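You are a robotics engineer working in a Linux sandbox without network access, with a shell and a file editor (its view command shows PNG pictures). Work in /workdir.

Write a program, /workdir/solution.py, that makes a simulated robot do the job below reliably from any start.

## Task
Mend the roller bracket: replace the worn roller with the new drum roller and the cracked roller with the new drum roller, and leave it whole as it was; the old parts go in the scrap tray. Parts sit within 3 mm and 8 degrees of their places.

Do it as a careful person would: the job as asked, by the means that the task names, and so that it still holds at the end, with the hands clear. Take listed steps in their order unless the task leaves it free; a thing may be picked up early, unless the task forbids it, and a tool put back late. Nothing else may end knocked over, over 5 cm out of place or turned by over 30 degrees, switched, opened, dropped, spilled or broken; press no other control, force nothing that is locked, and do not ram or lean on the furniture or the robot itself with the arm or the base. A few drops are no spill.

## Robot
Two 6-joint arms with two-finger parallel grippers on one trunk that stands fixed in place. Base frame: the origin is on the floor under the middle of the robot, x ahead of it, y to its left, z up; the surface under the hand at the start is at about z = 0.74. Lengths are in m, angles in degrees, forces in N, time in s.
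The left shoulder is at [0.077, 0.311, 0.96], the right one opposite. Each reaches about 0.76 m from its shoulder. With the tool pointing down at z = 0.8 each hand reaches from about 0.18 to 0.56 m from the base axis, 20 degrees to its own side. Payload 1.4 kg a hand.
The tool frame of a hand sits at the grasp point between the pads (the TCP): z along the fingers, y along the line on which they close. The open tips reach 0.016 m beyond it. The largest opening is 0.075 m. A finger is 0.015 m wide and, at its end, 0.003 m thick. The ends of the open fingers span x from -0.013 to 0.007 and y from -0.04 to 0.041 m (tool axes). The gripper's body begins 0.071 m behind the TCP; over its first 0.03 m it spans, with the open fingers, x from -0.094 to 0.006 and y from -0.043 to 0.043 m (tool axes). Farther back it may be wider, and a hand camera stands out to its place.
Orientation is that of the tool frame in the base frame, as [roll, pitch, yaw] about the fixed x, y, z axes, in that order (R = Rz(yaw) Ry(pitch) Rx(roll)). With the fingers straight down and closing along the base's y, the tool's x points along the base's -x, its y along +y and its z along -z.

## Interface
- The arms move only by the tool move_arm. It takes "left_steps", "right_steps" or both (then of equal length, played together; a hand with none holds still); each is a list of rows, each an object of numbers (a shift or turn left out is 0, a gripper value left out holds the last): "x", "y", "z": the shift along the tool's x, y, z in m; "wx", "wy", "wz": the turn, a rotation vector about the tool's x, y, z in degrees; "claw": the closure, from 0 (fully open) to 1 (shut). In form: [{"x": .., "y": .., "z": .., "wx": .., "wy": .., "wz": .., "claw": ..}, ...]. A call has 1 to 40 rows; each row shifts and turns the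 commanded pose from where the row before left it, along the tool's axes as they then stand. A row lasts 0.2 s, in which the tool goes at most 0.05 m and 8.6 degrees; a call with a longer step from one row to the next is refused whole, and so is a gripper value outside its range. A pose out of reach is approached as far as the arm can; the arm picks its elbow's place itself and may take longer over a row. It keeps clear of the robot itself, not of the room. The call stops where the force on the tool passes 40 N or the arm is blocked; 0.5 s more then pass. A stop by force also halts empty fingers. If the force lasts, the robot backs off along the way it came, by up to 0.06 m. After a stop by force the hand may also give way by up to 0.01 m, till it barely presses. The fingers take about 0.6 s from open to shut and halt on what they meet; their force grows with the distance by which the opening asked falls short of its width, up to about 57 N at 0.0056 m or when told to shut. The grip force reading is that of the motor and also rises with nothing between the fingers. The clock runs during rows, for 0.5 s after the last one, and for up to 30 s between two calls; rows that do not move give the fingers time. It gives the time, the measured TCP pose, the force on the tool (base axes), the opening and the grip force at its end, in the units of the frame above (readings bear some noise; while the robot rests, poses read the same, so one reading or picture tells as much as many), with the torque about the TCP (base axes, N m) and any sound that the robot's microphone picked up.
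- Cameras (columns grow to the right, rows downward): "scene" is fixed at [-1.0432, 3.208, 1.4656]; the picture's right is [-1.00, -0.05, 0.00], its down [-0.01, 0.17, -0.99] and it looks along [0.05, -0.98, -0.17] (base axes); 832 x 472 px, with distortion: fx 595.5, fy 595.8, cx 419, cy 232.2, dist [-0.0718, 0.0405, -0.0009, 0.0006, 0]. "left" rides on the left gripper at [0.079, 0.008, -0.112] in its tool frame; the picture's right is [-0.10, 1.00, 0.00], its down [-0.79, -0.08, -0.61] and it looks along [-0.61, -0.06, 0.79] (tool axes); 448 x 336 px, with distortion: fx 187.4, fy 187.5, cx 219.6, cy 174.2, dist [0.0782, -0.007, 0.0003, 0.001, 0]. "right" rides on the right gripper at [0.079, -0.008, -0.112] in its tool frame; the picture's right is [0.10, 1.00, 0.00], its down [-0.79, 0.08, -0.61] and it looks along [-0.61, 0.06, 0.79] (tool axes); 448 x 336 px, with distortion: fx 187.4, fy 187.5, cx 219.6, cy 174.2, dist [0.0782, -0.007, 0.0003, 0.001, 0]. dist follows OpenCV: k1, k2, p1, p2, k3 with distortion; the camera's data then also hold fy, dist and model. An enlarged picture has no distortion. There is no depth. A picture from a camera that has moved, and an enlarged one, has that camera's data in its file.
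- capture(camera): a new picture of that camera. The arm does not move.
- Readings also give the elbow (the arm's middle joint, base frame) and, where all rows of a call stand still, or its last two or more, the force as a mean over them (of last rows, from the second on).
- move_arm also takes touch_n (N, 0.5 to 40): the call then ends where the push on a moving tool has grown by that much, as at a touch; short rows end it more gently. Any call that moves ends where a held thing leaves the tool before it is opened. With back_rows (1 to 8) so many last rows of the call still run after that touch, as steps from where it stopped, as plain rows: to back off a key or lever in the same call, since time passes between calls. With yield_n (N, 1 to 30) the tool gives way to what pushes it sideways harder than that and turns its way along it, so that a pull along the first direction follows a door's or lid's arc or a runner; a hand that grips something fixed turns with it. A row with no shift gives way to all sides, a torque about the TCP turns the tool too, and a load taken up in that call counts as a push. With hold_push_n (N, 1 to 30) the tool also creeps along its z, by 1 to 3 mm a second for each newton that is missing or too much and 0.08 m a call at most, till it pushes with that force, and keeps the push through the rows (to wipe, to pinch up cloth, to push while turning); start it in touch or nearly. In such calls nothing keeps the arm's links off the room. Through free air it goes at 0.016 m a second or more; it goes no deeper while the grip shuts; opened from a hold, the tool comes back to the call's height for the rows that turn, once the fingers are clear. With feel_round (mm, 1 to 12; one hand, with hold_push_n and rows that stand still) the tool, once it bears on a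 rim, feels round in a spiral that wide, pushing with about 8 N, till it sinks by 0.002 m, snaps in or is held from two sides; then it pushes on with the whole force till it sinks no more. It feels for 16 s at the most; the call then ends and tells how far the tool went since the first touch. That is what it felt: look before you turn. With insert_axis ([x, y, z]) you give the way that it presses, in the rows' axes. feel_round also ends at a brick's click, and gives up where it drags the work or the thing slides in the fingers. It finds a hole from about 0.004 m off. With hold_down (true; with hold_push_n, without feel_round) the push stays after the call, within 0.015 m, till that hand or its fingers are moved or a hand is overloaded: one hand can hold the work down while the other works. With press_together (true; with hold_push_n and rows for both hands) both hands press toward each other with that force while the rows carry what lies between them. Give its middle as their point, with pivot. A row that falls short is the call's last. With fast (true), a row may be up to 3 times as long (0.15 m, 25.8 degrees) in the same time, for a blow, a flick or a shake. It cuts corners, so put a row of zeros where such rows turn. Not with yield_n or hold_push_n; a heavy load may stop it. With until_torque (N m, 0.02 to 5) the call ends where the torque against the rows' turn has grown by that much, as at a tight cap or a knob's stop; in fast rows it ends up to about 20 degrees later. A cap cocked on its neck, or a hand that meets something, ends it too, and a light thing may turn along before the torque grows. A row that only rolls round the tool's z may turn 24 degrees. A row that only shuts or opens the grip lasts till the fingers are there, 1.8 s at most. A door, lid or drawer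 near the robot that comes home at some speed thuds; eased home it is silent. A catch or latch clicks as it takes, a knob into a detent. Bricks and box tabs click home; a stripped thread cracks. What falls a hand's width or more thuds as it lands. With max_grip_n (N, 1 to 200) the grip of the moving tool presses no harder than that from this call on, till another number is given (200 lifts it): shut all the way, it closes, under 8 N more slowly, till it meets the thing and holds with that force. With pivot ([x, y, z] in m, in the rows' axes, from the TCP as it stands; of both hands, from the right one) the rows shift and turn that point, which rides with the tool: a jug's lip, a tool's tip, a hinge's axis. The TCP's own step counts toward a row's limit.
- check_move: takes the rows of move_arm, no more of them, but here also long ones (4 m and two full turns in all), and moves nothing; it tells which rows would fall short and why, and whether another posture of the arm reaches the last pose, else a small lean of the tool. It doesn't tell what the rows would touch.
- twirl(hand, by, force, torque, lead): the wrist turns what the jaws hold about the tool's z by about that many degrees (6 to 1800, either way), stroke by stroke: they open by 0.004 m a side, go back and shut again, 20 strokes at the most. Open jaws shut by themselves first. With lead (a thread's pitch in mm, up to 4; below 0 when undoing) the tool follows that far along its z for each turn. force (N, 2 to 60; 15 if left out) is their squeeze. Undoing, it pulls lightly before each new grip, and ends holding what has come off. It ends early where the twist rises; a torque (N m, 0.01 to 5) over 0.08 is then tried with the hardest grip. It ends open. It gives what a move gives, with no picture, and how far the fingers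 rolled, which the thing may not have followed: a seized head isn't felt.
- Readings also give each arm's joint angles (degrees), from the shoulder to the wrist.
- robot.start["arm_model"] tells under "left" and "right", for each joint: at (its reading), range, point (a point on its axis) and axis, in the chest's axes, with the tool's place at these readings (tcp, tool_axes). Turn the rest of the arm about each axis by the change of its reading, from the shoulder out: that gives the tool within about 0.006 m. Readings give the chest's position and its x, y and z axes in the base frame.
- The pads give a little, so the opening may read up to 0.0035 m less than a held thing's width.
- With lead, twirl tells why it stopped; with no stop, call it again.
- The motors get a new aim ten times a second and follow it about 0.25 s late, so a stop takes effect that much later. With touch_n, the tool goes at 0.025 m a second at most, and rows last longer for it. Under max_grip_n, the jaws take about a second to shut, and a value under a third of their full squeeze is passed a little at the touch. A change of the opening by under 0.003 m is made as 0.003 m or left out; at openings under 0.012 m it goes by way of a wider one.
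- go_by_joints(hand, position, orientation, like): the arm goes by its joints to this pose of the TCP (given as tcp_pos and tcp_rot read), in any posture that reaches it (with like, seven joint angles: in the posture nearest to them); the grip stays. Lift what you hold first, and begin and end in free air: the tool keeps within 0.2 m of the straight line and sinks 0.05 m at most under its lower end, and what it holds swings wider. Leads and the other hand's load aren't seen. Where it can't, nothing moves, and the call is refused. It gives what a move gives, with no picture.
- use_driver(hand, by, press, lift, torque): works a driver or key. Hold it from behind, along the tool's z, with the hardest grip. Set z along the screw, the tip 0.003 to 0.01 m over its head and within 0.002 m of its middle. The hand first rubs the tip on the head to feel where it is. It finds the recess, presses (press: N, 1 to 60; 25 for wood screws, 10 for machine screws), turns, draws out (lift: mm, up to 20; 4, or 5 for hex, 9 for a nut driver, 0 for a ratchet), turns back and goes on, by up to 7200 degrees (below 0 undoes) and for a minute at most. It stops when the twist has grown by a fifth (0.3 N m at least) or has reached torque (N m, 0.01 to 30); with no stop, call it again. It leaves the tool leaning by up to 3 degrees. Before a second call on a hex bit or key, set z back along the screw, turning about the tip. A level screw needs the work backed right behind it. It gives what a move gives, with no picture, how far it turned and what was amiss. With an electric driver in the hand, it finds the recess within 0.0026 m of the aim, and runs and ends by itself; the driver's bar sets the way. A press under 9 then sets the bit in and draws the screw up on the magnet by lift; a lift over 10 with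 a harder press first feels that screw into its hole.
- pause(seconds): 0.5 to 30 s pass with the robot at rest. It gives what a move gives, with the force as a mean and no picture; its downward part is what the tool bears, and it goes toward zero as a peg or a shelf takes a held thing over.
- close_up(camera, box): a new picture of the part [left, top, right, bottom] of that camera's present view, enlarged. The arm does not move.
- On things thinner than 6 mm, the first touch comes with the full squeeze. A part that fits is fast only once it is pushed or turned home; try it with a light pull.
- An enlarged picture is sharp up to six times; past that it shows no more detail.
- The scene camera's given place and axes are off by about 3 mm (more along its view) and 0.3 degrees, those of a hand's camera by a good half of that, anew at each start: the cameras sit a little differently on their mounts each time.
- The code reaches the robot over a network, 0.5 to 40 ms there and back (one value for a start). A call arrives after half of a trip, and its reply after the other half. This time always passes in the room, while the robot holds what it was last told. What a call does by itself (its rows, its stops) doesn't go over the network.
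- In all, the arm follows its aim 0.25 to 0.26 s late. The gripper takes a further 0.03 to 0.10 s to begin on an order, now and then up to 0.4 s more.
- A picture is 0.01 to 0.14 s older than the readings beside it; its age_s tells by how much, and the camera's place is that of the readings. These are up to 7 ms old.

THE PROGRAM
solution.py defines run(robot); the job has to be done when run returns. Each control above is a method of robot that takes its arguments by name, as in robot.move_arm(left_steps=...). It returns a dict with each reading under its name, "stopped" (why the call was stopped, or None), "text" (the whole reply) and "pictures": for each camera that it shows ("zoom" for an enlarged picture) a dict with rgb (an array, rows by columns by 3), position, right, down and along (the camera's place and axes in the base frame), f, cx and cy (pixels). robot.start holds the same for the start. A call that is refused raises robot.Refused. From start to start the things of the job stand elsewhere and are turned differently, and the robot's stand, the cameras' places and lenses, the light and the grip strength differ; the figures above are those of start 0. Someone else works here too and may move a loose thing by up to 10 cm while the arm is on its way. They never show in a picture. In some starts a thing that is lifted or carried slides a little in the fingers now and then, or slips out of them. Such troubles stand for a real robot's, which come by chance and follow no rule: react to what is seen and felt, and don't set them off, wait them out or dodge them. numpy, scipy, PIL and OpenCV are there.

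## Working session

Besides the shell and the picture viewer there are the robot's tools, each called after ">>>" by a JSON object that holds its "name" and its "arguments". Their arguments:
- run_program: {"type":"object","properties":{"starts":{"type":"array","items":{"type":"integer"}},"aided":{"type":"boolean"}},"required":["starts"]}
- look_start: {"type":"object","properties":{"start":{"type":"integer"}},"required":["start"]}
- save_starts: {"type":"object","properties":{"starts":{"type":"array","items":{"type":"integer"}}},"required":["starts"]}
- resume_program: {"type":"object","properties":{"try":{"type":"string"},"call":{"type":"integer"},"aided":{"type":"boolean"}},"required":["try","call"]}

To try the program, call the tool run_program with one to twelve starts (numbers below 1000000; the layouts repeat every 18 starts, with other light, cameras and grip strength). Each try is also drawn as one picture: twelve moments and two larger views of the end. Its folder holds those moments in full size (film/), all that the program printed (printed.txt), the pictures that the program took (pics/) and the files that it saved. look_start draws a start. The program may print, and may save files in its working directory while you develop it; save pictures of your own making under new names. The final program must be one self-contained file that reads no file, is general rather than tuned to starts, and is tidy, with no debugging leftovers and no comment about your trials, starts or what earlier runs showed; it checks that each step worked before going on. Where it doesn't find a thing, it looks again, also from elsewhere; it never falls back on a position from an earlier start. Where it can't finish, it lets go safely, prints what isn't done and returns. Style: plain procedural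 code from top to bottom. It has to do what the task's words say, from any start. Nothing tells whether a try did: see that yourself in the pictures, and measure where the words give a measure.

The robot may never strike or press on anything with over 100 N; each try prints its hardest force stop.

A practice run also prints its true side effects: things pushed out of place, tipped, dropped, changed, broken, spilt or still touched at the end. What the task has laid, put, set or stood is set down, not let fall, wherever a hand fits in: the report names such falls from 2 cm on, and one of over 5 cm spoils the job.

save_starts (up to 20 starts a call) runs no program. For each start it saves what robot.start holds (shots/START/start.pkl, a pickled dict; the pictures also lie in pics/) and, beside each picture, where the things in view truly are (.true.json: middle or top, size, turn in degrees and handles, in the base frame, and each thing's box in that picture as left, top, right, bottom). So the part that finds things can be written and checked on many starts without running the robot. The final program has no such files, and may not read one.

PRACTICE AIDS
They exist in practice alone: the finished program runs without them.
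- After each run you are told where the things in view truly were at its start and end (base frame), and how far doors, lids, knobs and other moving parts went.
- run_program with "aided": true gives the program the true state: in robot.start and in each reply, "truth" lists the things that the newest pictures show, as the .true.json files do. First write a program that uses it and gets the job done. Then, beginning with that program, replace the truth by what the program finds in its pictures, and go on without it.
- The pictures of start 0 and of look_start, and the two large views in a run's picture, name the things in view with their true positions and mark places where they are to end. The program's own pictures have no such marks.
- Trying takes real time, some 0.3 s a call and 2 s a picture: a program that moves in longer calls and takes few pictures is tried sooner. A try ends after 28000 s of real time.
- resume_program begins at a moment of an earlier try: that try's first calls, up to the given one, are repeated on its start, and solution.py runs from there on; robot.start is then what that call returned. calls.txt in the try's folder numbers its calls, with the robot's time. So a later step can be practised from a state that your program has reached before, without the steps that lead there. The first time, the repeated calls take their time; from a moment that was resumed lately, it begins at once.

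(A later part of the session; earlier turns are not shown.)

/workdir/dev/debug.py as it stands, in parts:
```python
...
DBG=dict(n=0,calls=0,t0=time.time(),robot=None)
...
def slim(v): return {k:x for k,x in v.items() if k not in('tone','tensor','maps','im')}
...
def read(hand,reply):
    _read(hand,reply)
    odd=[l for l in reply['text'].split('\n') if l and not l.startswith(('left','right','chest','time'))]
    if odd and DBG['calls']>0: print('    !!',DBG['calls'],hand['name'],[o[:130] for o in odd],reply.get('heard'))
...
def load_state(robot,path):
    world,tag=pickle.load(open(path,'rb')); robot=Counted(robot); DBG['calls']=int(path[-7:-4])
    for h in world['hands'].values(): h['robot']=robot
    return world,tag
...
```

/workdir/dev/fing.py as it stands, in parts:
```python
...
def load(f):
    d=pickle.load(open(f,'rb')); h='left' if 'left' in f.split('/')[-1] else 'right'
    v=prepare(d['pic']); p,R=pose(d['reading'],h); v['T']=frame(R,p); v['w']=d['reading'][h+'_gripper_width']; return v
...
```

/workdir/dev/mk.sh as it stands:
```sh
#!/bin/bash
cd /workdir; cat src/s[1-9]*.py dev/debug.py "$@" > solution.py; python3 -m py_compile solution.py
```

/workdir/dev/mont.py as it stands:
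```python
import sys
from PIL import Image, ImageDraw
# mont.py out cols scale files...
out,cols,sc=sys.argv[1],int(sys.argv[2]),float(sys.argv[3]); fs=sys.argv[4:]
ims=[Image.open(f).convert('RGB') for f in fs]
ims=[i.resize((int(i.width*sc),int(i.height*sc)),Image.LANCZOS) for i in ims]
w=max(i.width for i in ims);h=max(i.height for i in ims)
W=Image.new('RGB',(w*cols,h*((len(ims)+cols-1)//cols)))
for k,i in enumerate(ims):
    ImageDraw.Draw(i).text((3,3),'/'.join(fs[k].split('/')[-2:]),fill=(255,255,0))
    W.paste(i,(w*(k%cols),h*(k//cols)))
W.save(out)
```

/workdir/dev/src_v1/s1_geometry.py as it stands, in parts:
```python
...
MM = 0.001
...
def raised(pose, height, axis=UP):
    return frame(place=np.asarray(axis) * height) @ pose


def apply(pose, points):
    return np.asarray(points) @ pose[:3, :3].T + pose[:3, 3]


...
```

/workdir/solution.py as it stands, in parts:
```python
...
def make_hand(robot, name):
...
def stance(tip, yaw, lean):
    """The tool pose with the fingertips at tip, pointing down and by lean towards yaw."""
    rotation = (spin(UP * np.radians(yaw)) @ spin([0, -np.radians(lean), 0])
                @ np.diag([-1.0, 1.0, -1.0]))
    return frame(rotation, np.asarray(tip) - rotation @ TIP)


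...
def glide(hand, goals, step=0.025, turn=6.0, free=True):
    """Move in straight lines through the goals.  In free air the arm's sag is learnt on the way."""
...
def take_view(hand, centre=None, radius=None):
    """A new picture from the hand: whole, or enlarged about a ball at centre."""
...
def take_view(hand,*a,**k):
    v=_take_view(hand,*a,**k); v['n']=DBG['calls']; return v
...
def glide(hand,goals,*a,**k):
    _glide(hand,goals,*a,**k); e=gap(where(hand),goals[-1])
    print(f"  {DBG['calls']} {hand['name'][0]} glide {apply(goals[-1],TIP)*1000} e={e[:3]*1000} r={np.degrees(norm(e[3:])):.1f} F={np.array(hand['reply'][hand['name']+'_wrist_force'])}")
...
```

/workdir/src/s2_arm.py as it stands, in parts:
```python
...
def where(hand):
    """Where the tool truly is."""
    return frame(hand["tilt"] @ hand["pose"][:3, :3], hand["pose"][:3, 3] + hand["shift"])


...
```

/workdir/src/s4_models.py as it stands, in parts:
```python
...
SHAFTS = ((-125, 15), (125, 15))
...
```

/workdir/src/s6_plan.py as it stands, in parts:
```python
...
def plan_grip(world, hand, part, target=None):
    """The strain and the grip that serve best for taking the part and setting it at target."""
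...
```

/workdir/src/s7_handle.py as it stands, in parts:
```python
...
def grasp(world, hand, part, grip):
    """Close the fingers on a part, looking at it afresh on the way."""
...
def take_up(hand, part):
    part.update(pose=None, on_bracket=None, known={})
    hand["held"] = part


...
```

View /tmp/m.png

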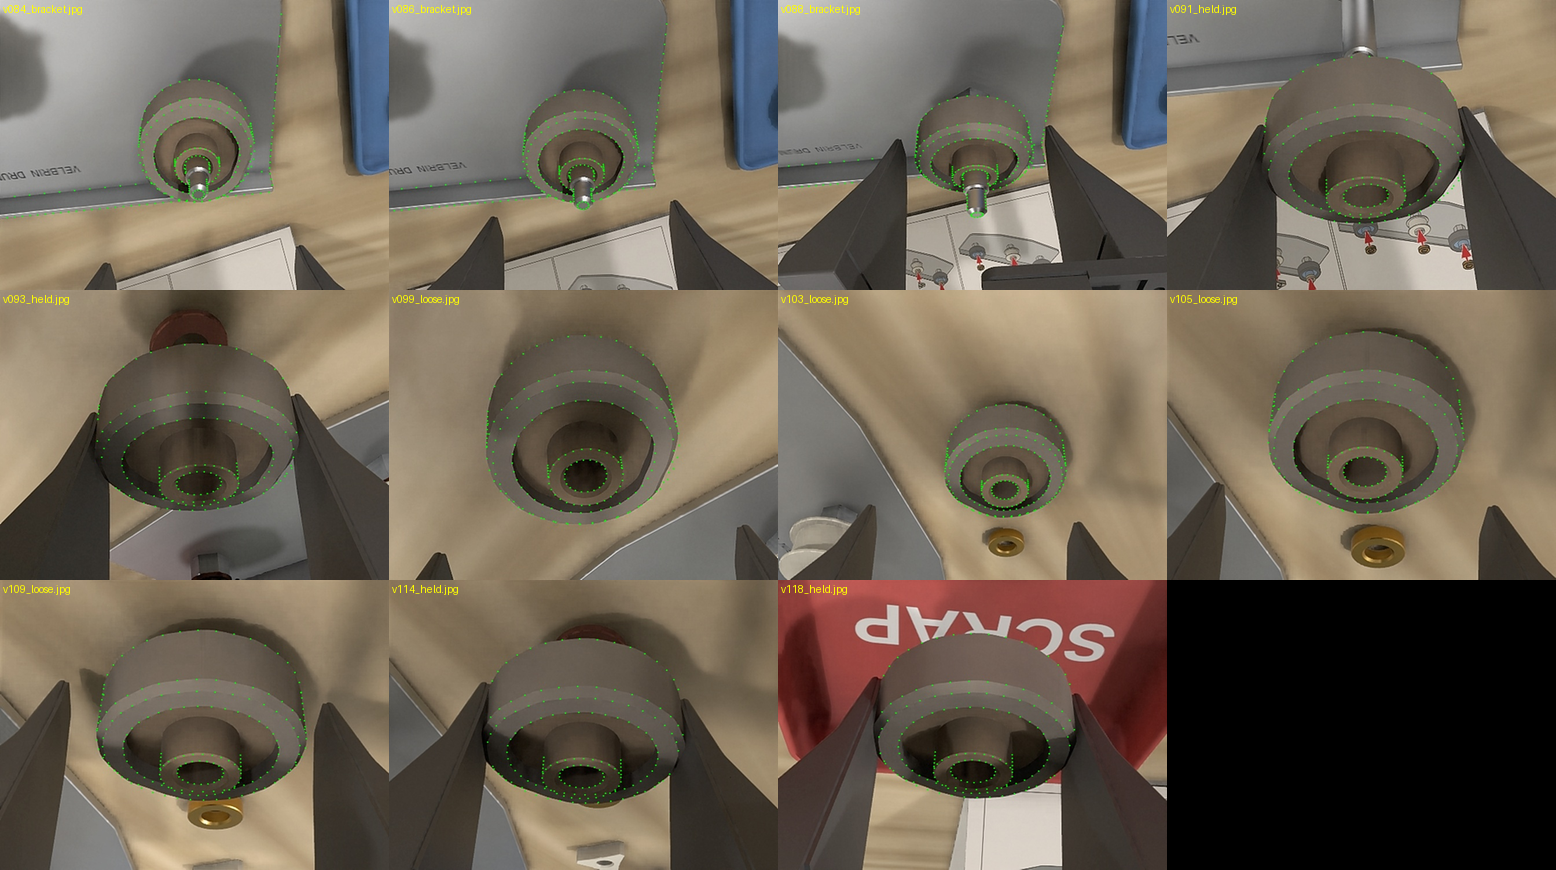

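```bash
cd /workdir/runs; python3 - <<'E'
import pickle,glob
for s in (36,37,38,39):
    print('==',s); last=None
    for f in sorted(glob.glob(f'017_start{s}/v*.pkl')):
        T=pickle.load(open(f,'rb'))['truth'] or []
        w=[(t['name'][:6],t['centre'],t.get('tilt')) for t in T if 'washer' in t['name']]
        o=[(t['name'][:4],t['centre']) for t in T if t['name'] in('worn roller','cracked roller')]
        if w and w!=last: print(f[12:],w,o); last=w
E
python3 ../dev/mont.py /tmp/m.png 4 0.58 $(ls 017_start37/v*.jpg | awk -F/ '$2>"v093" && $2<"v126"' | head -8) $(ls 017_start39/v*.jpg | awk -F/ '$2>"v090" && $2<"v108"' | head -4)
```

```text
== 36
v025_bracket.pkl [('thrust', [0.518, 0.163, 0.759], 0)] [('worn', [0.518, 0.163, 0.778]), ('crac', [0.445, -0.076, 0.778])]
v093_held.pkl [('thrust', [0.331, 0.058, 0.742], 4), ('thrust', [0.452, 0.052, 0.759], 0), ('thrust', [0.445, -0.076, 0.759], 0)] [('worn', [0.333, 0.056, 0.779]), ('crac', [0.445, -0.076, 0.778])]
v114_held.pkl [('thrust', [0.333, 0.057, 0.741], 0)] [('worn', [0.333, 0.053, 0.775]), ('crac', [0.445, -0.076, 0.778])]
== 37
v025_bracket.pkl [('thrust', [0.543, 0.251, 0.759], 0)] [('worn', [0.543, 0.251, 0.778]), ('crac', [0.441, 0.023, 0.778])]
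v096_held.pkl [('thrust', [0.441, 0.023, 0.759], 0)] [('worn', [0.317, 0.101, 0.777]), ('crac', [0.441, 0.023, 0.778])]
v211_held.pkl [('thrust', [0.461, 0.168, 0.759], 0)] [('worn', [0.626, -0.166, 0.764]), ('crac', [0.438, 0.041, 0.778])]
v303_bracket.pkl [('thrust', [0.438, 0.041, 0.759], 0)] [('worn', [0.626, -0.166, 0.764]), ('crac', [0.438, 0.041, 0.778])]
v339_held.pkl [('thrust', [0.438, 0.042, 0.759], 0)] [('worn', [0.626, -0.166, 0.764]), ('crac', [0.438, 0.042, 0.778])]
v354_bracket.pkl [('thrust', [0.626, -0.166, 0.745], 0)] [('worn', [0.626, -0.166, 0.764]), ('crac', [0.438, 0.042, 0.778])]
== 38
v025_bracket.pkl [('thrust', [0.471, 0.151, 0.759], 0)] [('worn', [0.471, 0.151, 0.778]), ('crac', [0.511, -0.095, 0.778])]
v030_bracket.pkl [('thrust', [0.471, 0.151, 0.759], 0), ('thrust', [0.462, 0.023, 0.759], 0)] [('worn', [0.471, 0.151, 0.778]), ('crac', [0.511, -0.095, 0.778])]
v095_bracket.pkl [('thrust', [0.471, 0.152, 0.759], 0)] [('worn', [0.471, 0.152, 0.778]), ('crac', [0.511, -0.095, 0.778])]
v133_bracket.pkl [('thrust', [0.471, 0.152, 0.759], 0), ('thrust', [0.511, -0.095, 0.759], 0)] [('worn', [0.635, -0.247, 0.761]), ('crac', [0.511, -0.095, 0.778])]
v172_bracket.pkl [('thrust', [0.511, -0.095, 0.759], 0)] [('worn', [0.635, -0.247, 0.761]), ('crac', [0.511, -0.095, 0.778])]
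== 39
v027_bracket.pkl [('thrust', [0.352, 0.142, 0.759], 0)] [('worn', [0.352, 0.142, 0.778]), ('crac', [0.48, -0.073, 0.778])]
v029_bracket.pkl [('thrust', [0.352, 0.142, 0.759], 0), ('thrust', [0.39, 0.019, 0.759], 0)] [('worn', [0.352, 0.142, 0.778]), ('crac', [0.48, -0.073, 0.778])]
v122_bracket.pkl [('thrust', [0.48, -0.073, 0.759], 0)] [('worn', [0.568, -0.25, 0.764]), ('crac', [0.48, -0.073, 0.778])]
v215_bracket.pkl [('thrust', [0.568, -0.25, 0.745], 0), ('thrust', [0.48, -0.073, 0.759], 0)] [('worn', [0.568, -0.25, 0.764]), ('crac', [0.48, -0.073, 0.778])]
v219_bracket.pkl [('thrust', [0.39, 0.019, 0.759], 0)] [('worn', [0.568, -0.25, 0.764]), ('crac', [0.48, -0.073, 0.778])]
v257_bracket.pkl [('thrust', [0.568, -0.25, 0.745], 0), ('thrust', [0.48, -0.073, 0.759], 0)] [('worn', [0.568, -0.25, 0.764]), ('crac', [0.48, -0.073, 0.778])]
v263_bracket.pkl [('thrust', [0.39, 0.019, 0.759], 0)] [('worn', [0.568, -0.25, 0.764]), ('crac', [0.48, -0.073, 0.778])]
v335_held.pkl [('thrust', [0.48, -0.073, 0.759], 0)] [('worn', [0.568, -0.25, 0.764]), ('crac', [0.488, -0.248, 0.779])]
v364_bracket.pkl [('thrust', [0.568, -0.25, 0.745], 0), ('thrust', [0.48, -0.073, 0.759], 0)] [('worn', [0.568, -0.25, 0.764]), ('crac', [0.49, -0.249, 0.761])]
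v381_bracket.pkl [('thrust', [0.48, -0.073, 0.759], 0)] [('worn', [0.568, -0.25, 0.764]), ('crac', [0.49, -0.249, 0.761])]
v405_held.pkl [('thrust', [0.39, 0.019, 0.759], 0), ('thrust', [0.48, -0.073, 0.759], 0)] [('worn', [0.568, -0.25, 0.764]), ('crac', [0.49, -0.249, 0.761])]
v407_held.pkl [('thrust', [0.48, -0.073, 0.759], 0)] [('worn', [0.568, -0.25, 0.764]), ('crac', [0.49, -0.249, 0.761])]
```

View /tmp/m.png

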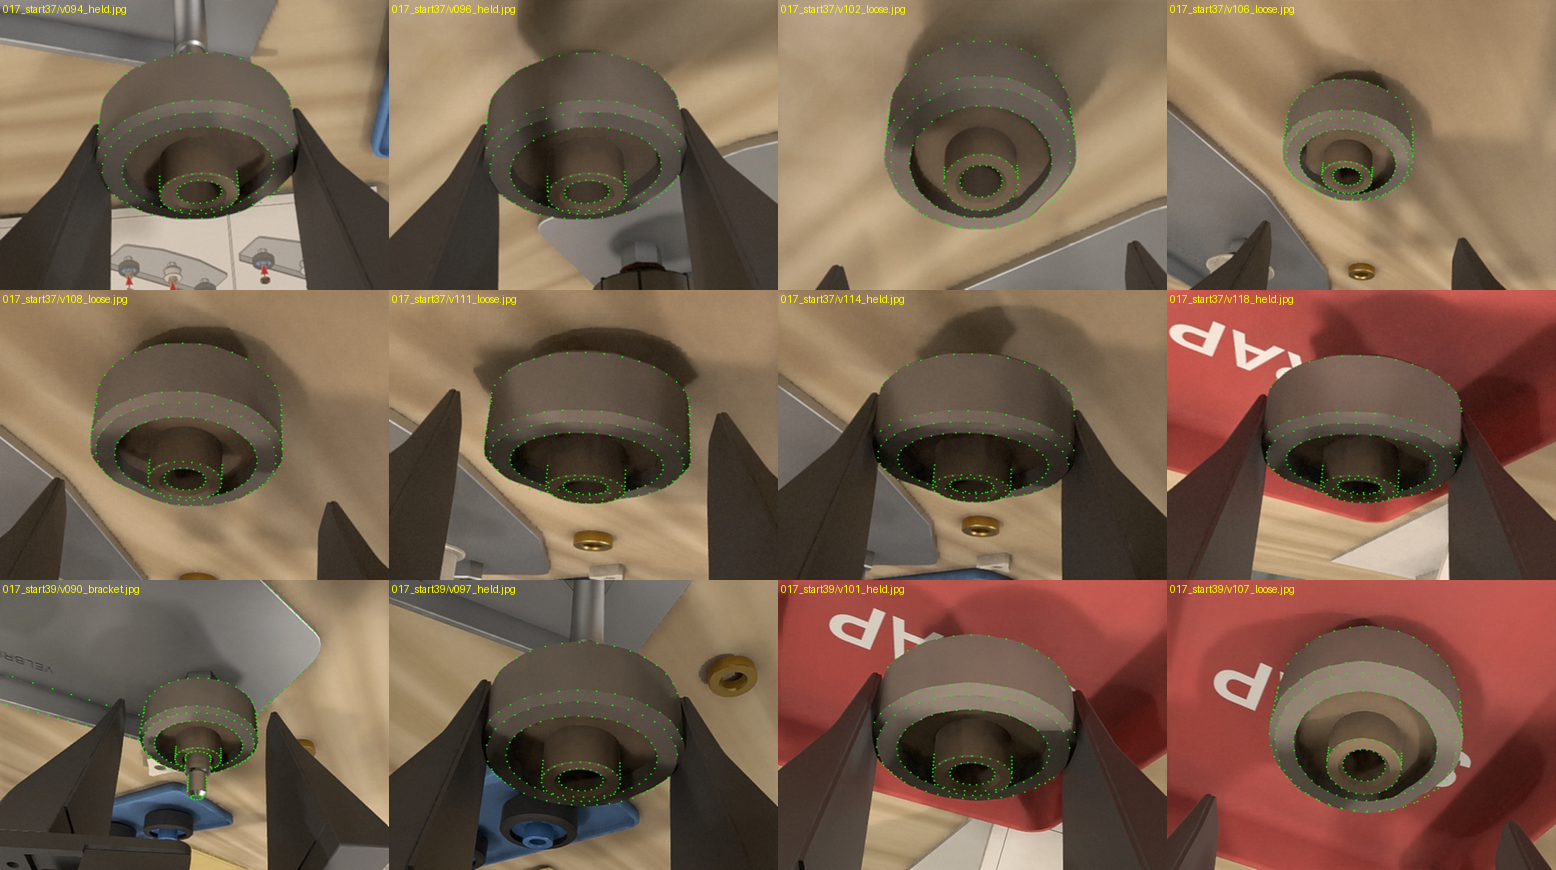

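```bash
cd /workdir; cp solution.py dev/sol_017.py; cat > dev/x4.py <<'E'
def run(robot):
    R=make_hand(robot,'right')
    glide(R,[stance((0.5,-0.02,0.90),15,45)],0.04,8)
    v=take_view(R); cv2.imwrite('whole.png',v['rgb'][...,::-1])
    glide(R,[stance((0.5,-0.02,0.97),15,40)],0.04,8)
    v=take_view(R); cv2.imwrite('whole2.png',v['rgb'][...,::-1])
    for i,y in enumerate((0.09,0,-0.1)):
        for j,z in enumerate((0.92,0.82)):
            v=take_view(R,np.array([0.73,y-0.01,z]),0.075); cv2.imwrite(f'leaf{j}{i}.png',v['rgb'][::-1,::-1,::-1])
E
cat src/s[1-7]*.py dev/x4.py > solution.py; ls pics start0/pics runs/00[2-4]_start0 | head -60
```

```text
pics:

runs/002_start0:
a.pkl
a.png
az.pkl
az.png
b.pkl
b.png
bz.pkl
bz.png
c.pkl
c.png
calls.txt
cz.pkl
cz.png
film
film.png
pics
printed.txt
sheet.pkl
sheet.png
sheetz0.pkl
sheetz0.png
sheetz1.pkl
sheetz1.png
sheetz2.pkl
sheetz2.png
sheetz3.pkl
sheetz3.png
sheetz4.pkl
sheetz4.png
solution.py

runs/003_start0:
a.pkl
a.png
az.pkl
az.png
b.pkl
b.png
bz.pkl
bz.png
c.pkl
c.png
calls.txt
cz.pkl
cz.png
d.pkl
d.png
dz.pkl
dz.png
e.pkl
e.png
ez.pkl
ez.png
f.pkl
f.png
film
film.png
```

>>> {"name": "run_program", "arguments": {"starts": [36], "aided": true}}

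```text
start 36: the program ran to its end; ended at 4 s after 10 calls; force stops 0; side effects: none; picture: runs/018_start36/film.png
truly, at the start (base frame, m): roller bracket middle [0.467, 0.048, 0.777], turned -107.0 degrees; drum roller middle [0.448, 0.305, 0.761], turned -90.0 degrees; brass spacer middle [0.518, 0.163, 0.798], turned -107.0 degrees; idler pulley middle [0.453, 0.052, 0.778], turned -107.0 degrees; brass spacer middle [0.453, 0.052, 0.798], turned -107.0 degrees; drum roller middle [0.542, 0.305, 0.761], turned -90.0 degrees; brass spacer middle [0.445, -0.076, 0.798], turned -107.0 degrees; roller clip middle [0.521, 0.162, 0.807], turned -107.0 degrees; roller clip middle [0.456, 0.051, 0.807], turned -107.0 degrees; roller clip middle [0.448, -0.077, 0.807], turned -107.0 degrees; worn roller middle [0.518, 0.163, 0.778], turned -107.0 degrees; cracked roller middle [0.445, -0.076, 0.778], turned -107.0 degrees; scrap top [0.5, -0.235, 0.744], turned -89.0 degrees; scrap tray middle [0.5, -0.235, 0.755], turned -89.0 degrees; spares tray middle [0.495, 0.305, 0.746], turned -90.0 degrees
truly, at the end (base frame, m): roller bracket middle [0.467, 0.048, 0.777], turned -107.0 degrees; drum roller middle [0.448, 0.305, 0.761], turned -90.0 degrees; brass spacer middle [0.518, 0.163, 0.798], turned -107.0 degrees; idler pulley middle [0.453, 0.052, 0.778], turned -107.0 degrees; brass spacer middle [0.453, 0.052, 0.798], turned -107.0 degrees; drum roller middle [0.542, 0.305, 0.761], turned -90.0 degrees; brass spacer middle [0.445, -0.076, 0.798], turned -107.0 degrees; roller clip middle [0.521, 0.162, 0.807], turned -107.0 degrees; roller clip middle [0.456, 0.051, 0.807], turned -107.0 degrees; roller clip middle [0.448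, -0.077, 0.807], turned -107.0 degrees; worn roller middle [0.518, 0.163, 0.778], turned -107.0 degrees; cracked roller middle [0.445, -0.076, 0.778], turned -107.0 degrees; scrap top [0.5, -0.235, 0.744], turned -89.0 degrees; roller bracket leaflet middle [0.734, -0.011, 0.873], turned -88.0 degrees; scrap tray middle [0.5, -0.235, 0.755], turned -89.0 degrees; spares tray middle [0.495, 0.305, 0.746], turned -90.0 degrees
```

```bash
cd /workdir/runs/018_start36; python3 ../../dev/mont.py /tmp/m.png 3 1.15 leaf00.png leaf01.png leaf02.png leaf10.png leaf11.png leaf12.png
```

```text
(no output)
```

View /tmp/m.png

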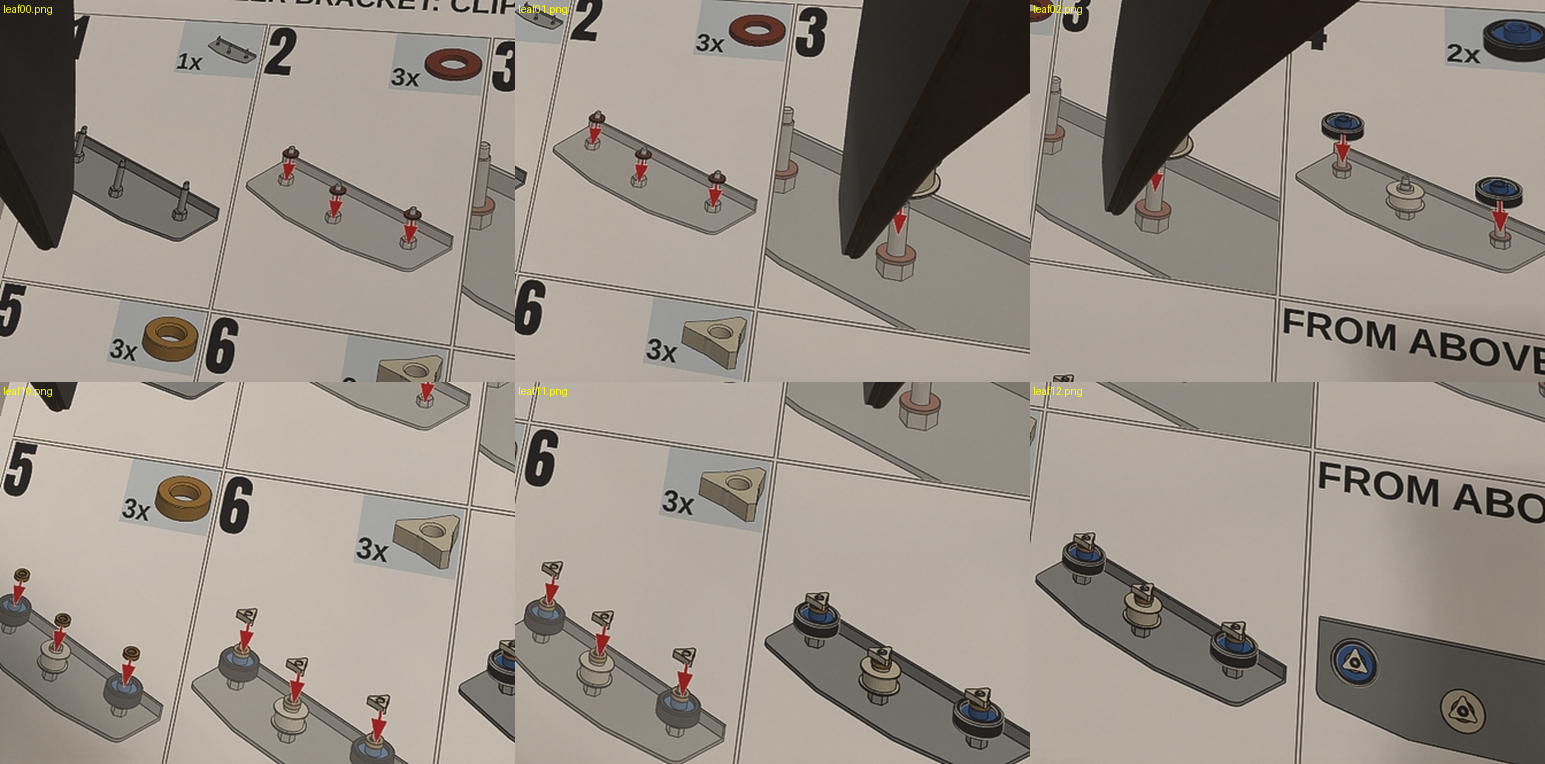

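```bash
cd /workdir; cat >> dev/debug.py <<'E'
def snap(hand,name,centre=None,radius=None):
    v=take_view(hand,centre,radius); cv2.imwrite(name+'.png',v['rgb'][...,::-1]); pickle.dump(slim(v),open(name+'.pkl','wb'))
    print('  snap',name,'t',hand['reply']['time'],[(t['name'][:6],t['centre'],t['yaw'],t['tilt']) for t in DBG.get('truth',[]) if t['name'].startswith(('thrust','worn','crack'))]); return v
E
sed -i "s/_run(Counted(robot)); print('\\\\n'\*60+'calls'/_run(Counted(robot)); print((' '*99+'\\\\n')*20+'calls'/" dev/debug.py; tail -5 dev/debug.py | cut -c1-150; ls runs/017_start39/state*; cat > dev/x5.py <<'E'
def run(robot):
    W,tag=load_state(robot,'/workdir/runs/017_start39/state082.pkl'); L=W['hands']['left']; R=W['hands']['right']; old=W['parts'][2]
    grip=plan_grip(W,L,old)[1]; grasp(W,L,old,grip); take_up(L,old)
    c=lambda: apply(W['bracket'],np.array([*SHAFTS[0],25])*MM)
    start=where(L)
    glide(L,[raised(start,0.036)],0.005,free=False); snap(L,'s_up',c(),0.04)
    for i in range(5):
        read(L,L['robot'].pause(seconds=(5,5,10,20,30)[i])); snap(L,f's_wait{i}',c(),0.04)
E
dev/mk.sh dev/x5.py
```

```text
def run(robot):
    _run(Counted(robot)); print((' '*99+'\n')*20+'calls',DBG['calls'],'real',round(time.time()-DBG['t0']))
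def snap(hand,name,centre=None,radius=None):
    v=take_view(hand,centre,radius); cv2.imwrite(name+'.png',v['rgb'][...,::-1]); pickle.dump(slim(v),open(name+'.pkl','wb'))
    print('  snap',name,'t',hand['reply']['time'],[(t['name'][:6],t['centre'],t['yaw'],t['tilt']) for t in DBG.get('truth',[]) if t['name'].startswith
runs/017_start39/state022.pkl
runs/017_start39/state062.pkl
runs/017_start39/state082.pkl
runs/017_start39/state107.pkl
runs/017_start39/state143.pkl
runs/017_start39/state171.pkl
runs/017_start39/state211.pkl
runs/017_start39/state246.pkl
runs/017_start39/state253.pkl
runs/017_start39/state302.pkl
runs/017_start39/state321.pkl
runs/017_start39/state341.pkl
runs/017_start39/state381.pkl
runs/017_start39/state423.pkl
runs/017_start39/state439.pkl
runs/017_start39/state465.pkl
runs/017_start39/state479.pkl
runs/017_start39/state493.pkl
runs/017_start39/state507.pkl
runs/017_start39/state533.pkl
runs/017_start39/state547.pkl
```

>>> {"name": "resume_program", "arguments": {"try": "017_start39", "call": 82, "aided": true}}

```text
start 39: the program ran to its end; ended at 209 s after 21 calls; force stops 0; side effects: dr worn l is still touched; picture: runs/019_start39/film.png
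truly, at the start (base frame, m): roller bracket middle [0.403, 0.027, 0.777], turned -59.0 degrees; drum roller middle [0.499, 0.298, 0.761], turned -90.0 degrees; brass spacer middle [0.352, 0.142, 0.798], turned -59.0 degrees; idler pulley middle [0.39, 0.019, 0.778], turned -59.0 degrees; brass spacer middle [0.39, 0.019, 0.798], turned -59.0 degrees; drum roller middle [0.593, 0.299, 0.761], turned -90.0 degrees; brass spacer middle [0.48, -0.073, 0.798], turned -59.0 degrees; roller clip middle [0.355, 0.144, 0.807], turned -59.0 degrees; roller clip middle [0.393, 0.021, 0.807], turned -59.0 degrees; roller clip middle [0.483, -0.071, 0.807], turned -59.0 degrees; worn roller middle [0.352, 0.142, 0.778], turned -59.0 degrees; cracked roller middle [0.48, -0.073, 0.778], turned -59.0 degrees; scrap top [0.545, -0.25, 0.744], turned -90.0 degrees; scrap tray middle [0.545, -0.25, 0.755], turned -90.0 degrees; spares tray middle [0.546, 0.298, 0.746], turned -90.0 degrees; guest tray middle [0.455, 0.02, 0.59], turned -90.0 degrees
truly, at the end (base frame, m): roller bracket middle [0.403, 0.027, 0.777], turned -59.0 degrees; drum roller middle [0.499, 0.298, 0.761], turned -90.0 degrees; brass spacer middle [0.328, 0.243, 0.743], turned -47.0 degrees; idler pulley middle [0.39, 0.019, 0.778], turned -59.0 degrees; brass spacer middle [0.39, 0.019, 0.798], turned -59.0 degrees; drum roller middle [0.593, 0.299, 0.761], turned -90.0 degrees; brass spacer middle [0.48, -0.073, 0.798], turned -59.0 degrees; roller clip middle [0.436, 0.203, 0.744], turned -69.0 degrees; roller clip middle [0.393, 0.021, 0.807], turned -59.0 degrees; roller clip middle [0.483, -0.071, 0.807], turned -59.0 degrees; worn roller middle [0.351, 0.142, 0.813], turned -59.0 degrees;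 cracked roller middle [0.48, -0.073, 0.778], turned -59.0 degrees; scrap top [0.545, -0.25, 0.744], turned -90.0 degrees; spares tray middle [0.546, 0.298, 0.746], turned -90.0 degrees; toiletry tray middle [0.455, 0.235, 0.583], turned -90.0 degrees; guest tray middle [0.455, 0.02, 0.59], turned -90.0 degrees
  83 l jaws 75 -> 74.9 moved=[-0.5  0.3 -0.5]
  84 l glide [350.9 138.6 849. ] e=[ 0.3 -1.3  0.6] r=0.4 F=[-4.4  3.2 -1.3]
    v85 bracket 0.64/523 d=[1.1 1.7 0.3] r=[ 0.  -0.2  0.1]
  86 l glide [351.4 140.2 822. ] e=[-2.1  0.2 -0.5] r=0.3 F=[-0.4 -0.9  2.5]
    v87 bracket 0.63/536 d=[1.2 0.4 0.5] r=[-0.2 -0.1  0.1]
  88 l settle 1 [-2.9 -0.4 -0.4] -> [-1.7 -0.5  0.1] r=[ 0.3  0.1 -0.1] True
  89 l glide [352.1 140.9 769.5] e=[-1.6 -0.4 -1.1] r=0.6 F=[-0.2 -1.2  1.7]
    v90 bracket 0.61/340 d=[-0.7 -0.6 -0.8] r=[ 0.1  0.3 -0. ]
  91 l jaws 0 -> 56.2 moved=[ 0.3 -0.3  0.5]
  92 l glide [350.7 140.3 805.2] e=[-0.3  0.2 -1. ] r=0.1 F=[-0.5 -0.3 -4.7]
  snap s_up t 136.4 [('worn r', [0.351, 0.142, 0.812], -59.0, 0), ('cracke', [0.48, -0.073, 0.778], -59.0, 0)]
  snap s_wait0 t 141.9 [('worn r', [0.351, 0.142, 0.812], -59.0, 0), ('cracke', [0.48, -0.073, 0.778], -59.0, 0)]
  snap s_wait1 t 147.4 [('worn r', [0.351, 0.142, 0.812], -59.0, 0), ('cracke', [0.48, -0.073, 0.778], -59.0, 0)]
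  snap s_wait2 t 158.0 [('worn r', [0.351, 0.142, 0.812], -59.0, 0), ('cracke', [0.48, -0.073, 0.778], -59.0, 0)]
  snap s_wait3 t 178.5 [('worn r', [0.351, 0.142, 0.812], -59.0, 0), ('cracke', [0.48, -0.073, 0.778], -59.0, 0)]
  snap s_wait4 t 209.1 [('worn r', [0.351, 0.142, 0.813], -59.0, 0), ('cracke', [0.48, -0.073, 0.778], -59.0, 0)]
```

```bash
cd /workdir; ls; ls src dev runs; wc -l src/*.py
```

```text
__pycache__
dev
pics
runs
shots
solution.py
src
start0
dev:
ba.py
ba1.pkl
base.py
ctl.py
debug.py
dr.py
e1.py
fing.py
kin.py
layouts.pkl
lib.py
mk.sh
mont.py
pm.py
r14.py
sol_017.py
src_v1
vis.py
x1.py
x2.py
x3.py
x4.py
x5.py
x_survey.py

runs:
002_start0
003_start0
004_start0
005_start0
005_start21
005_start47
006_start0
006_start21
006_start47
007_start0
008_start0
009_start0
010_start0
010_start21
011_start18
011_start19
011_start20
011_start22
011_start23
011_start24
011_start26
011_start27
011_start28
011_start33
011_start34
011_start35
012_start0
013_start0
014_start0
015_start0
016_start0
017_start36
017_start37
017_start38
017_start39
018_start36
019_start39

src:
s1_geometry.py
s2_arm.py
s3_vision.py
s4_models.py
s5_survey.py
s6_plan.py
s7_handle.py
s8_job.py
   77 src/s1_geometry.py
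  197 src/s2_arm.py
  257 src/s3_vision.py
   85 src/s4_models.py
  190 src/s5_survey.py
  255 src/s6_plan.py
  324 src/s7_handle.py
   94 src/s8_job.py
 1479 total
```

```bash
cd /workdir; cat src/s1_geometry.py src/s2_arm.py
```

```text
"""Mend the roller bracket with two arms.

Each outer shaft carries a roller, a spacer and a push-fit clip.  Shaft by shaft the clip and the
spacer are taken off and laid on the table, the old roller goes to the scrap tray, a new roller
goes on, and the spacer and the clip go back.  Things are found by fitting edge models of them to
the pictures of the hand cameras, afresh before every grip and every fit.

Poses are 4 x 4 matrices in metres.  The sizes of the models are in millimetres.
"""
import cv2
import numpy as np
from numpy.linalg import inv, norm
from scipy.optimize import least_squares
from scipy.spatial import ConvexHull
from scipy.spatial.transform import Rotation

MM = 0.001
TABLE = 0.74
UP = np.array([0.0, 0.0, 1.0])


class Trouble(Exception):
    """A step of the job that could not be done."""


# ------------------------------------------------------------------------------------ geometry

def frame(rotation=np.eye(3), place=(0, 0, 0)):
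    pose = np.eye(4)
    pose[:3, :3] = rotation
    pose[:3, 3] = place
    return pose


def spin(vector):
    """The rotation matrix of a rotation vector in radians."""
    return cv2.Rodrigues(np.array(vector, float))[0]


def spin_vector(rotation):
    return cv2.Rodrigues(np.array(rotation, float))[0].ravel()


def upright(place=(0, 0, 0), yaw=0.0):
    return frame(spin(UP * np.radians(yaw)), place)


def yaw_of(pose):
    return np.degrees(np.arctan2(pose[1, 0], pose[0, 0]))


def wrapped(angle, period=360):
    return (angle + period / 2) % period - period / 2


def raised(pose, height, axis=UP):
    return frame(place=np.asarray(axis) * height) @ pose


def apply(pose, points):
    return np.asarray(points) @ pose[:3, :3].T + pose[:3, 3]


def gap(to, start):
    """The shift and the rotation vector, in base axes, that lead from start to the pose to."""
    return np.concatenate([to[:3, 3] - start[:3, 3], spin_vector(to[:3, :3] @ start[:3, :3].T)])


def advanced(pose, step):
    return frame(spin(step[3:]) @ pose[:3, :3], pose[:3, 3] + step[:3])


def turned_about(pose, vector, pivot):
    rotation = spin(vector)
    return frame(rotation, pivot - rotation @ pivot) @ pose


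# ------------------------------------------------------------------------------------ the arms
# The joints are springs with friction.  Moves are planned joint by joint, with the lead that
# friction needs, and then sent as rows.  A hand's "tilt" and "shift" turn its readings into the
# pose that its camera shows it to have.

JOINTS = [0, 1, 3, 4, 5, 6]
STIFFNESS = np.array([80, 80, 80, 10, 10, 10])              # N m per radian
FRICTION = np.array([0.4, 1.0, 1.0, 1.25, 1.05, 0.78])      # degrees of lead before a joint moves
OPENING = 0.075
TIP = np.array([4, 0, 16]) * MM                             # between the lowest fingertip corners


def make_hand(robot, name):
    start = robot.start
    model = start["arm_model"][name]
    chest = frame(np.array(start["chest axes"]).T, start["chest position"])
    axes = np.array(model["axis"])[JOINTS] @ chest[:3, :3].T
    tool = Rotation.from_matrix(np.array(model["tool_axes"]).T).as_matrix()
    hand = dict(robot=robot, name=name, side=1 if name == "left" else -1,
                at=np.array(model["at"])[JOINTS], range=np.array(model["range"])[JOINTS],
                axes=axes / norm(axes, axis=1)[:, None],
                points=apply(chest, np.array(model["point"])[JOINTS]),
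                tool=chest @ frame(tool, model["tcp"]),
                sag=np.array([0, -0.25, -0.1, -0.1, 0, 0]),
                tilt=np.eye(3), shift=np.zeros(3), mount=np.zeros(3), held=None, heard="")
    read(hand, start)
    hand["aim"] = hand["pose"]
    hand["camera"] = dict(start["pictures"][name])
    hand["camera"]["in_tool"] = inv(hand["pose"]) @ camera_frame(hand["camera"])
    return hand


def forward(hand, joints):
    """The tool's pose and the Jacobian at these joint angles."""
    pose = np.eye(4)
    axes, points = [], []
    for axis, point, angle in zip(hand["axes"], hand["points"], np.radians(joints - hand["at"])):
        axes.append(pose[:3, :3] @ axis)
        points.append(apply(pose, point))
        pose = pose @ turned_about(np.eye(4), axis * angle, point)
    pose = pose @ hand["tool"]
    return pose, np.vstack([np.cross(axes, pose[:3, 3] - points).T, np.transpose(axes)])


def inverse(hand, pose, joints):
    """Joint angles near the given ones that put the tool at pose, and whether they get there."""
    low, high = hand["range"].T
    for _ in range(25):
        now, jacobian = forward(hand, joints)
        error = gap(pose, now)
        if np.abs(error).max() < 3e-5:
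            return joints, True
        step = np.degrees(np.linalg.solve(jacobian.T @ jacobian + 1e-5 * np.eye(6),
                                          jacobian.T @ error))
        joints = np.clip(joints + step * min(1, 20 / np.abs(step).max()), low, high)
    return joints, False


def read(hand, reply):
    name = hand["name"]
    rotation = Rotation.from_euler("xyz", reply[name + "_tcp_rot"], degrees=True).as_matrix()
    hand["pose"] = frame(rotation, reply[name + "_tcp_pos"])
    hand["joints"] = inverse(hand, hand["pose"], np.array(reply[name + "_joint angles"])[JOINTS])[0]
    hand["width"] = reply[name + "_gripper_width"]
    hand["heard"] += str(reply.get("heard", ""))
    hand["reply"] = reply


def where(hand):
    """Where the tool truly is."""
    return frame(hand["tilt"] @ hand["pose"][:3, :3], hand["pose"][:3, 3] + hand["shift"])


def as_read(hand, pose):
    """What the readings say when the tool truly is at pose."""
    return frame(hand["tilt"].T @ pose[:3, :3], pose[:3, 3] - hand["shift"])


def stance(tip, yaw, lean):
    """The tool pose with the fingertips at tip, pointing down and by lean towards yaw."""
    rotation = (spin(UP * np.radians(yaw)) @ spin([0, -np.radians(lean), 0])
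                @ np.diag([-1.0, 1.0, -1.0]))
    return frame(rotation, np.asarray(tip) - rotation @ TIP)


def resting_pose(hand):
    return stance((0.28, hand["side"] * 0.47, 0.97), hand["side"] * 25, 10)


def friction(joints):
    return FRICTION + [0, 1.15 * np.sin(np.radians(max(joints[1], 0))), 0, 0, 0, 0]


def drive(hand, aims, rest=1, claw=None, **options):
    """Send the arm through these joint aims.  Tells whether it got through without a stop."""
    rows = []
    for joints in aims:
        pose = forward(hand, np.clip(joints, hand["range"][:, 0] + 0.3, hand["range"][:, 1] - 0.3))[0]
        step = gap(pose, hand["aim"])
        count = int(max(norm(step[:3]) / 0.049, np.degrees(norm(step[3:])) / 8.5)) + 1
        for _ in range(count):
            own = step.reshape(2, 3) @ hand["aim"][:3, :3] / count
            rows.append(dict(zip(("x", "y", "z", "wx", "wy", "wz"),
                                 map(float, [*own[0], *np.degrees(own[1])]))))
            hand["aim"] = advanced(hand["aim"], step / count)
    rows += [{"x": 0.0} for _ in range(rest)]
    if claw is not None:
        rows[0]["claw"] = float(claw)
    for first in range(0, len(rows), 40):
        steps = {hand["name"] + "_steps": rows[first:first + 40]}
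        read(hand, hand["robot"].move_arm(**steps, **options))
        if hand["reply"]["stopped"]:
            hand["aim"] = hand["pose"]
            return False
    return True


def glide(hand, goals, step=0.025, turn=6.0, free=True):
    """Move in straight lines through the goals.  In free air the arm's sag is learnt on the way."""
    joints, start = hand["joints"], hand["pose"]
    travel = np.zeros(6)
    aims = []
    for goal in goals:
        way = gap(as_read(hand, goal), start)
        count = int(max(norm(way[:3]) / step, np.degrees(norm(way[3:])) / turn)) + 1
        for index in range(1, count + 1):
            reached = inverse(hand, advanced(start, way * index / count), joints)[0]
            change = reached - joints
            travel = np.where(change * travel > 0, travel + change, change)
            joints = reached
            aims.append(joints + hand["sag"] + np.clip(travel / 0.15, -1, 1) * friction(joints))
        start = advanced(start, way)
    if not drive(hand, aims):
        raise Trouble(f"the {hand['name']} arm was stopped")
    if free:
        short = joints - hand["joints"]
        if np.any(np.abs(short) > friction(joints) + 1):
            hand["aim"] = forward(hand, aims[-1] - short)[0]
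        else:
            hand["sag"] += 0.25 * np.clip(short, -0.6, 0.6) * (np.abs(travel) > 0.8)


def settle(hand, goal, within, point=TIP, tries=8):
    """Nudge the joints till a point of the tool is within (sideways, in height) of its goal."""
    goal = as_read(hand, goal)
    weight = 1 / np.array([within[0], within[0], within[1], *np.radians([1.2, 1.2, 2.0])])
    extra = np.zeros(6)
    for _ in range(tries):
        joints = hand["joints"]
        error = np.concatenate([apply(goal, point) - apply(hand["pose"], point),
                                gap(goal, hand["pose"])[3:]]) * weight
        if max(norm(error[:2]), abs(error[2]), norm(error[3:])) < 1:
            return True
        jacobian = forward(hand, joints)[1]
        jacobian[:3] += np.cross(jacobian[3:].T, hand["pose"][:3, :3] @ point).T
        jacobian *= np.radians(1) * weight[:, None]
        reluctance = np.diag([12, 12, 12, 1, 1, 0.5])
        change = np.linalg.solve(jacobian.T @ jacobian + reluctance * 0.3, jacobian.T @ error)
        size = np.abs(change)
        way = np.sign(change) * (size * norm(jacobian, axis=0) > 0.35)
        lead = friction(joints) + np.minimum(size, 1.8 * size - 0.3) + extra
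        drive(hand, [joints + hand["sag"] + way * lead], rest=2)
        gain = (hand["joints"] - joints) * way
        extra += np.abs(way) * np.where(gain < 0.4 * size, 0.12, np.where(gain > 1.5 * size, -0.12, 0))
    return False


def bear(hand, joints, forces, rest=2):
    """From these joint angles push straight up (N; below 0 down) with each force in turn."""
    per_newton = np.degrees(forward(hand, joints)[1].T[:, :3] @ hand["tilt"][2] / STIFFNESS)
    drive(hand, [joints + hand["sag"] + force * per_newton for force in forces], rest)


def jaws(hand, opening):
    """Let the arm go slack where it is and set the fingers."""
    drive(hand, [hand["joints"] + hand["sag"]], rest=5, claw=1 - min(opening / OPENING, 1))


def touch_down(hand, goal, deepest):
    """Lower the tool along the upright line through goal till it meets something."""
    glide(hand, [goal], 0.003, free=False)
    while where(hand)[2, 3] > goal[2, 3] - deepest:
        height = where(hand)[2, 3]
        glide(hand, [raised(goal, height - 0.006 - goal[2, 3])], 0.003, free=False)
        if height - where(hand)[2, 3] < 0.002:
            return True
    return False


def feel_for_hole(hand):
    """Feel round till the held part sinks over its shaft.  Ending on a stop resets the aim."""
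    down = [float(part) for part in -where(hand)[2, :3]]
    if drive(hand, [], rest=5, hold_push_n=8, feel_round=4, insert_axis=down):
        hand["aim"] = hand["pose"]
        drive(hand, [inverse(hand, raised(hand["pose"], -0.03), hand["joints"])[0]], touch_n=3)
```

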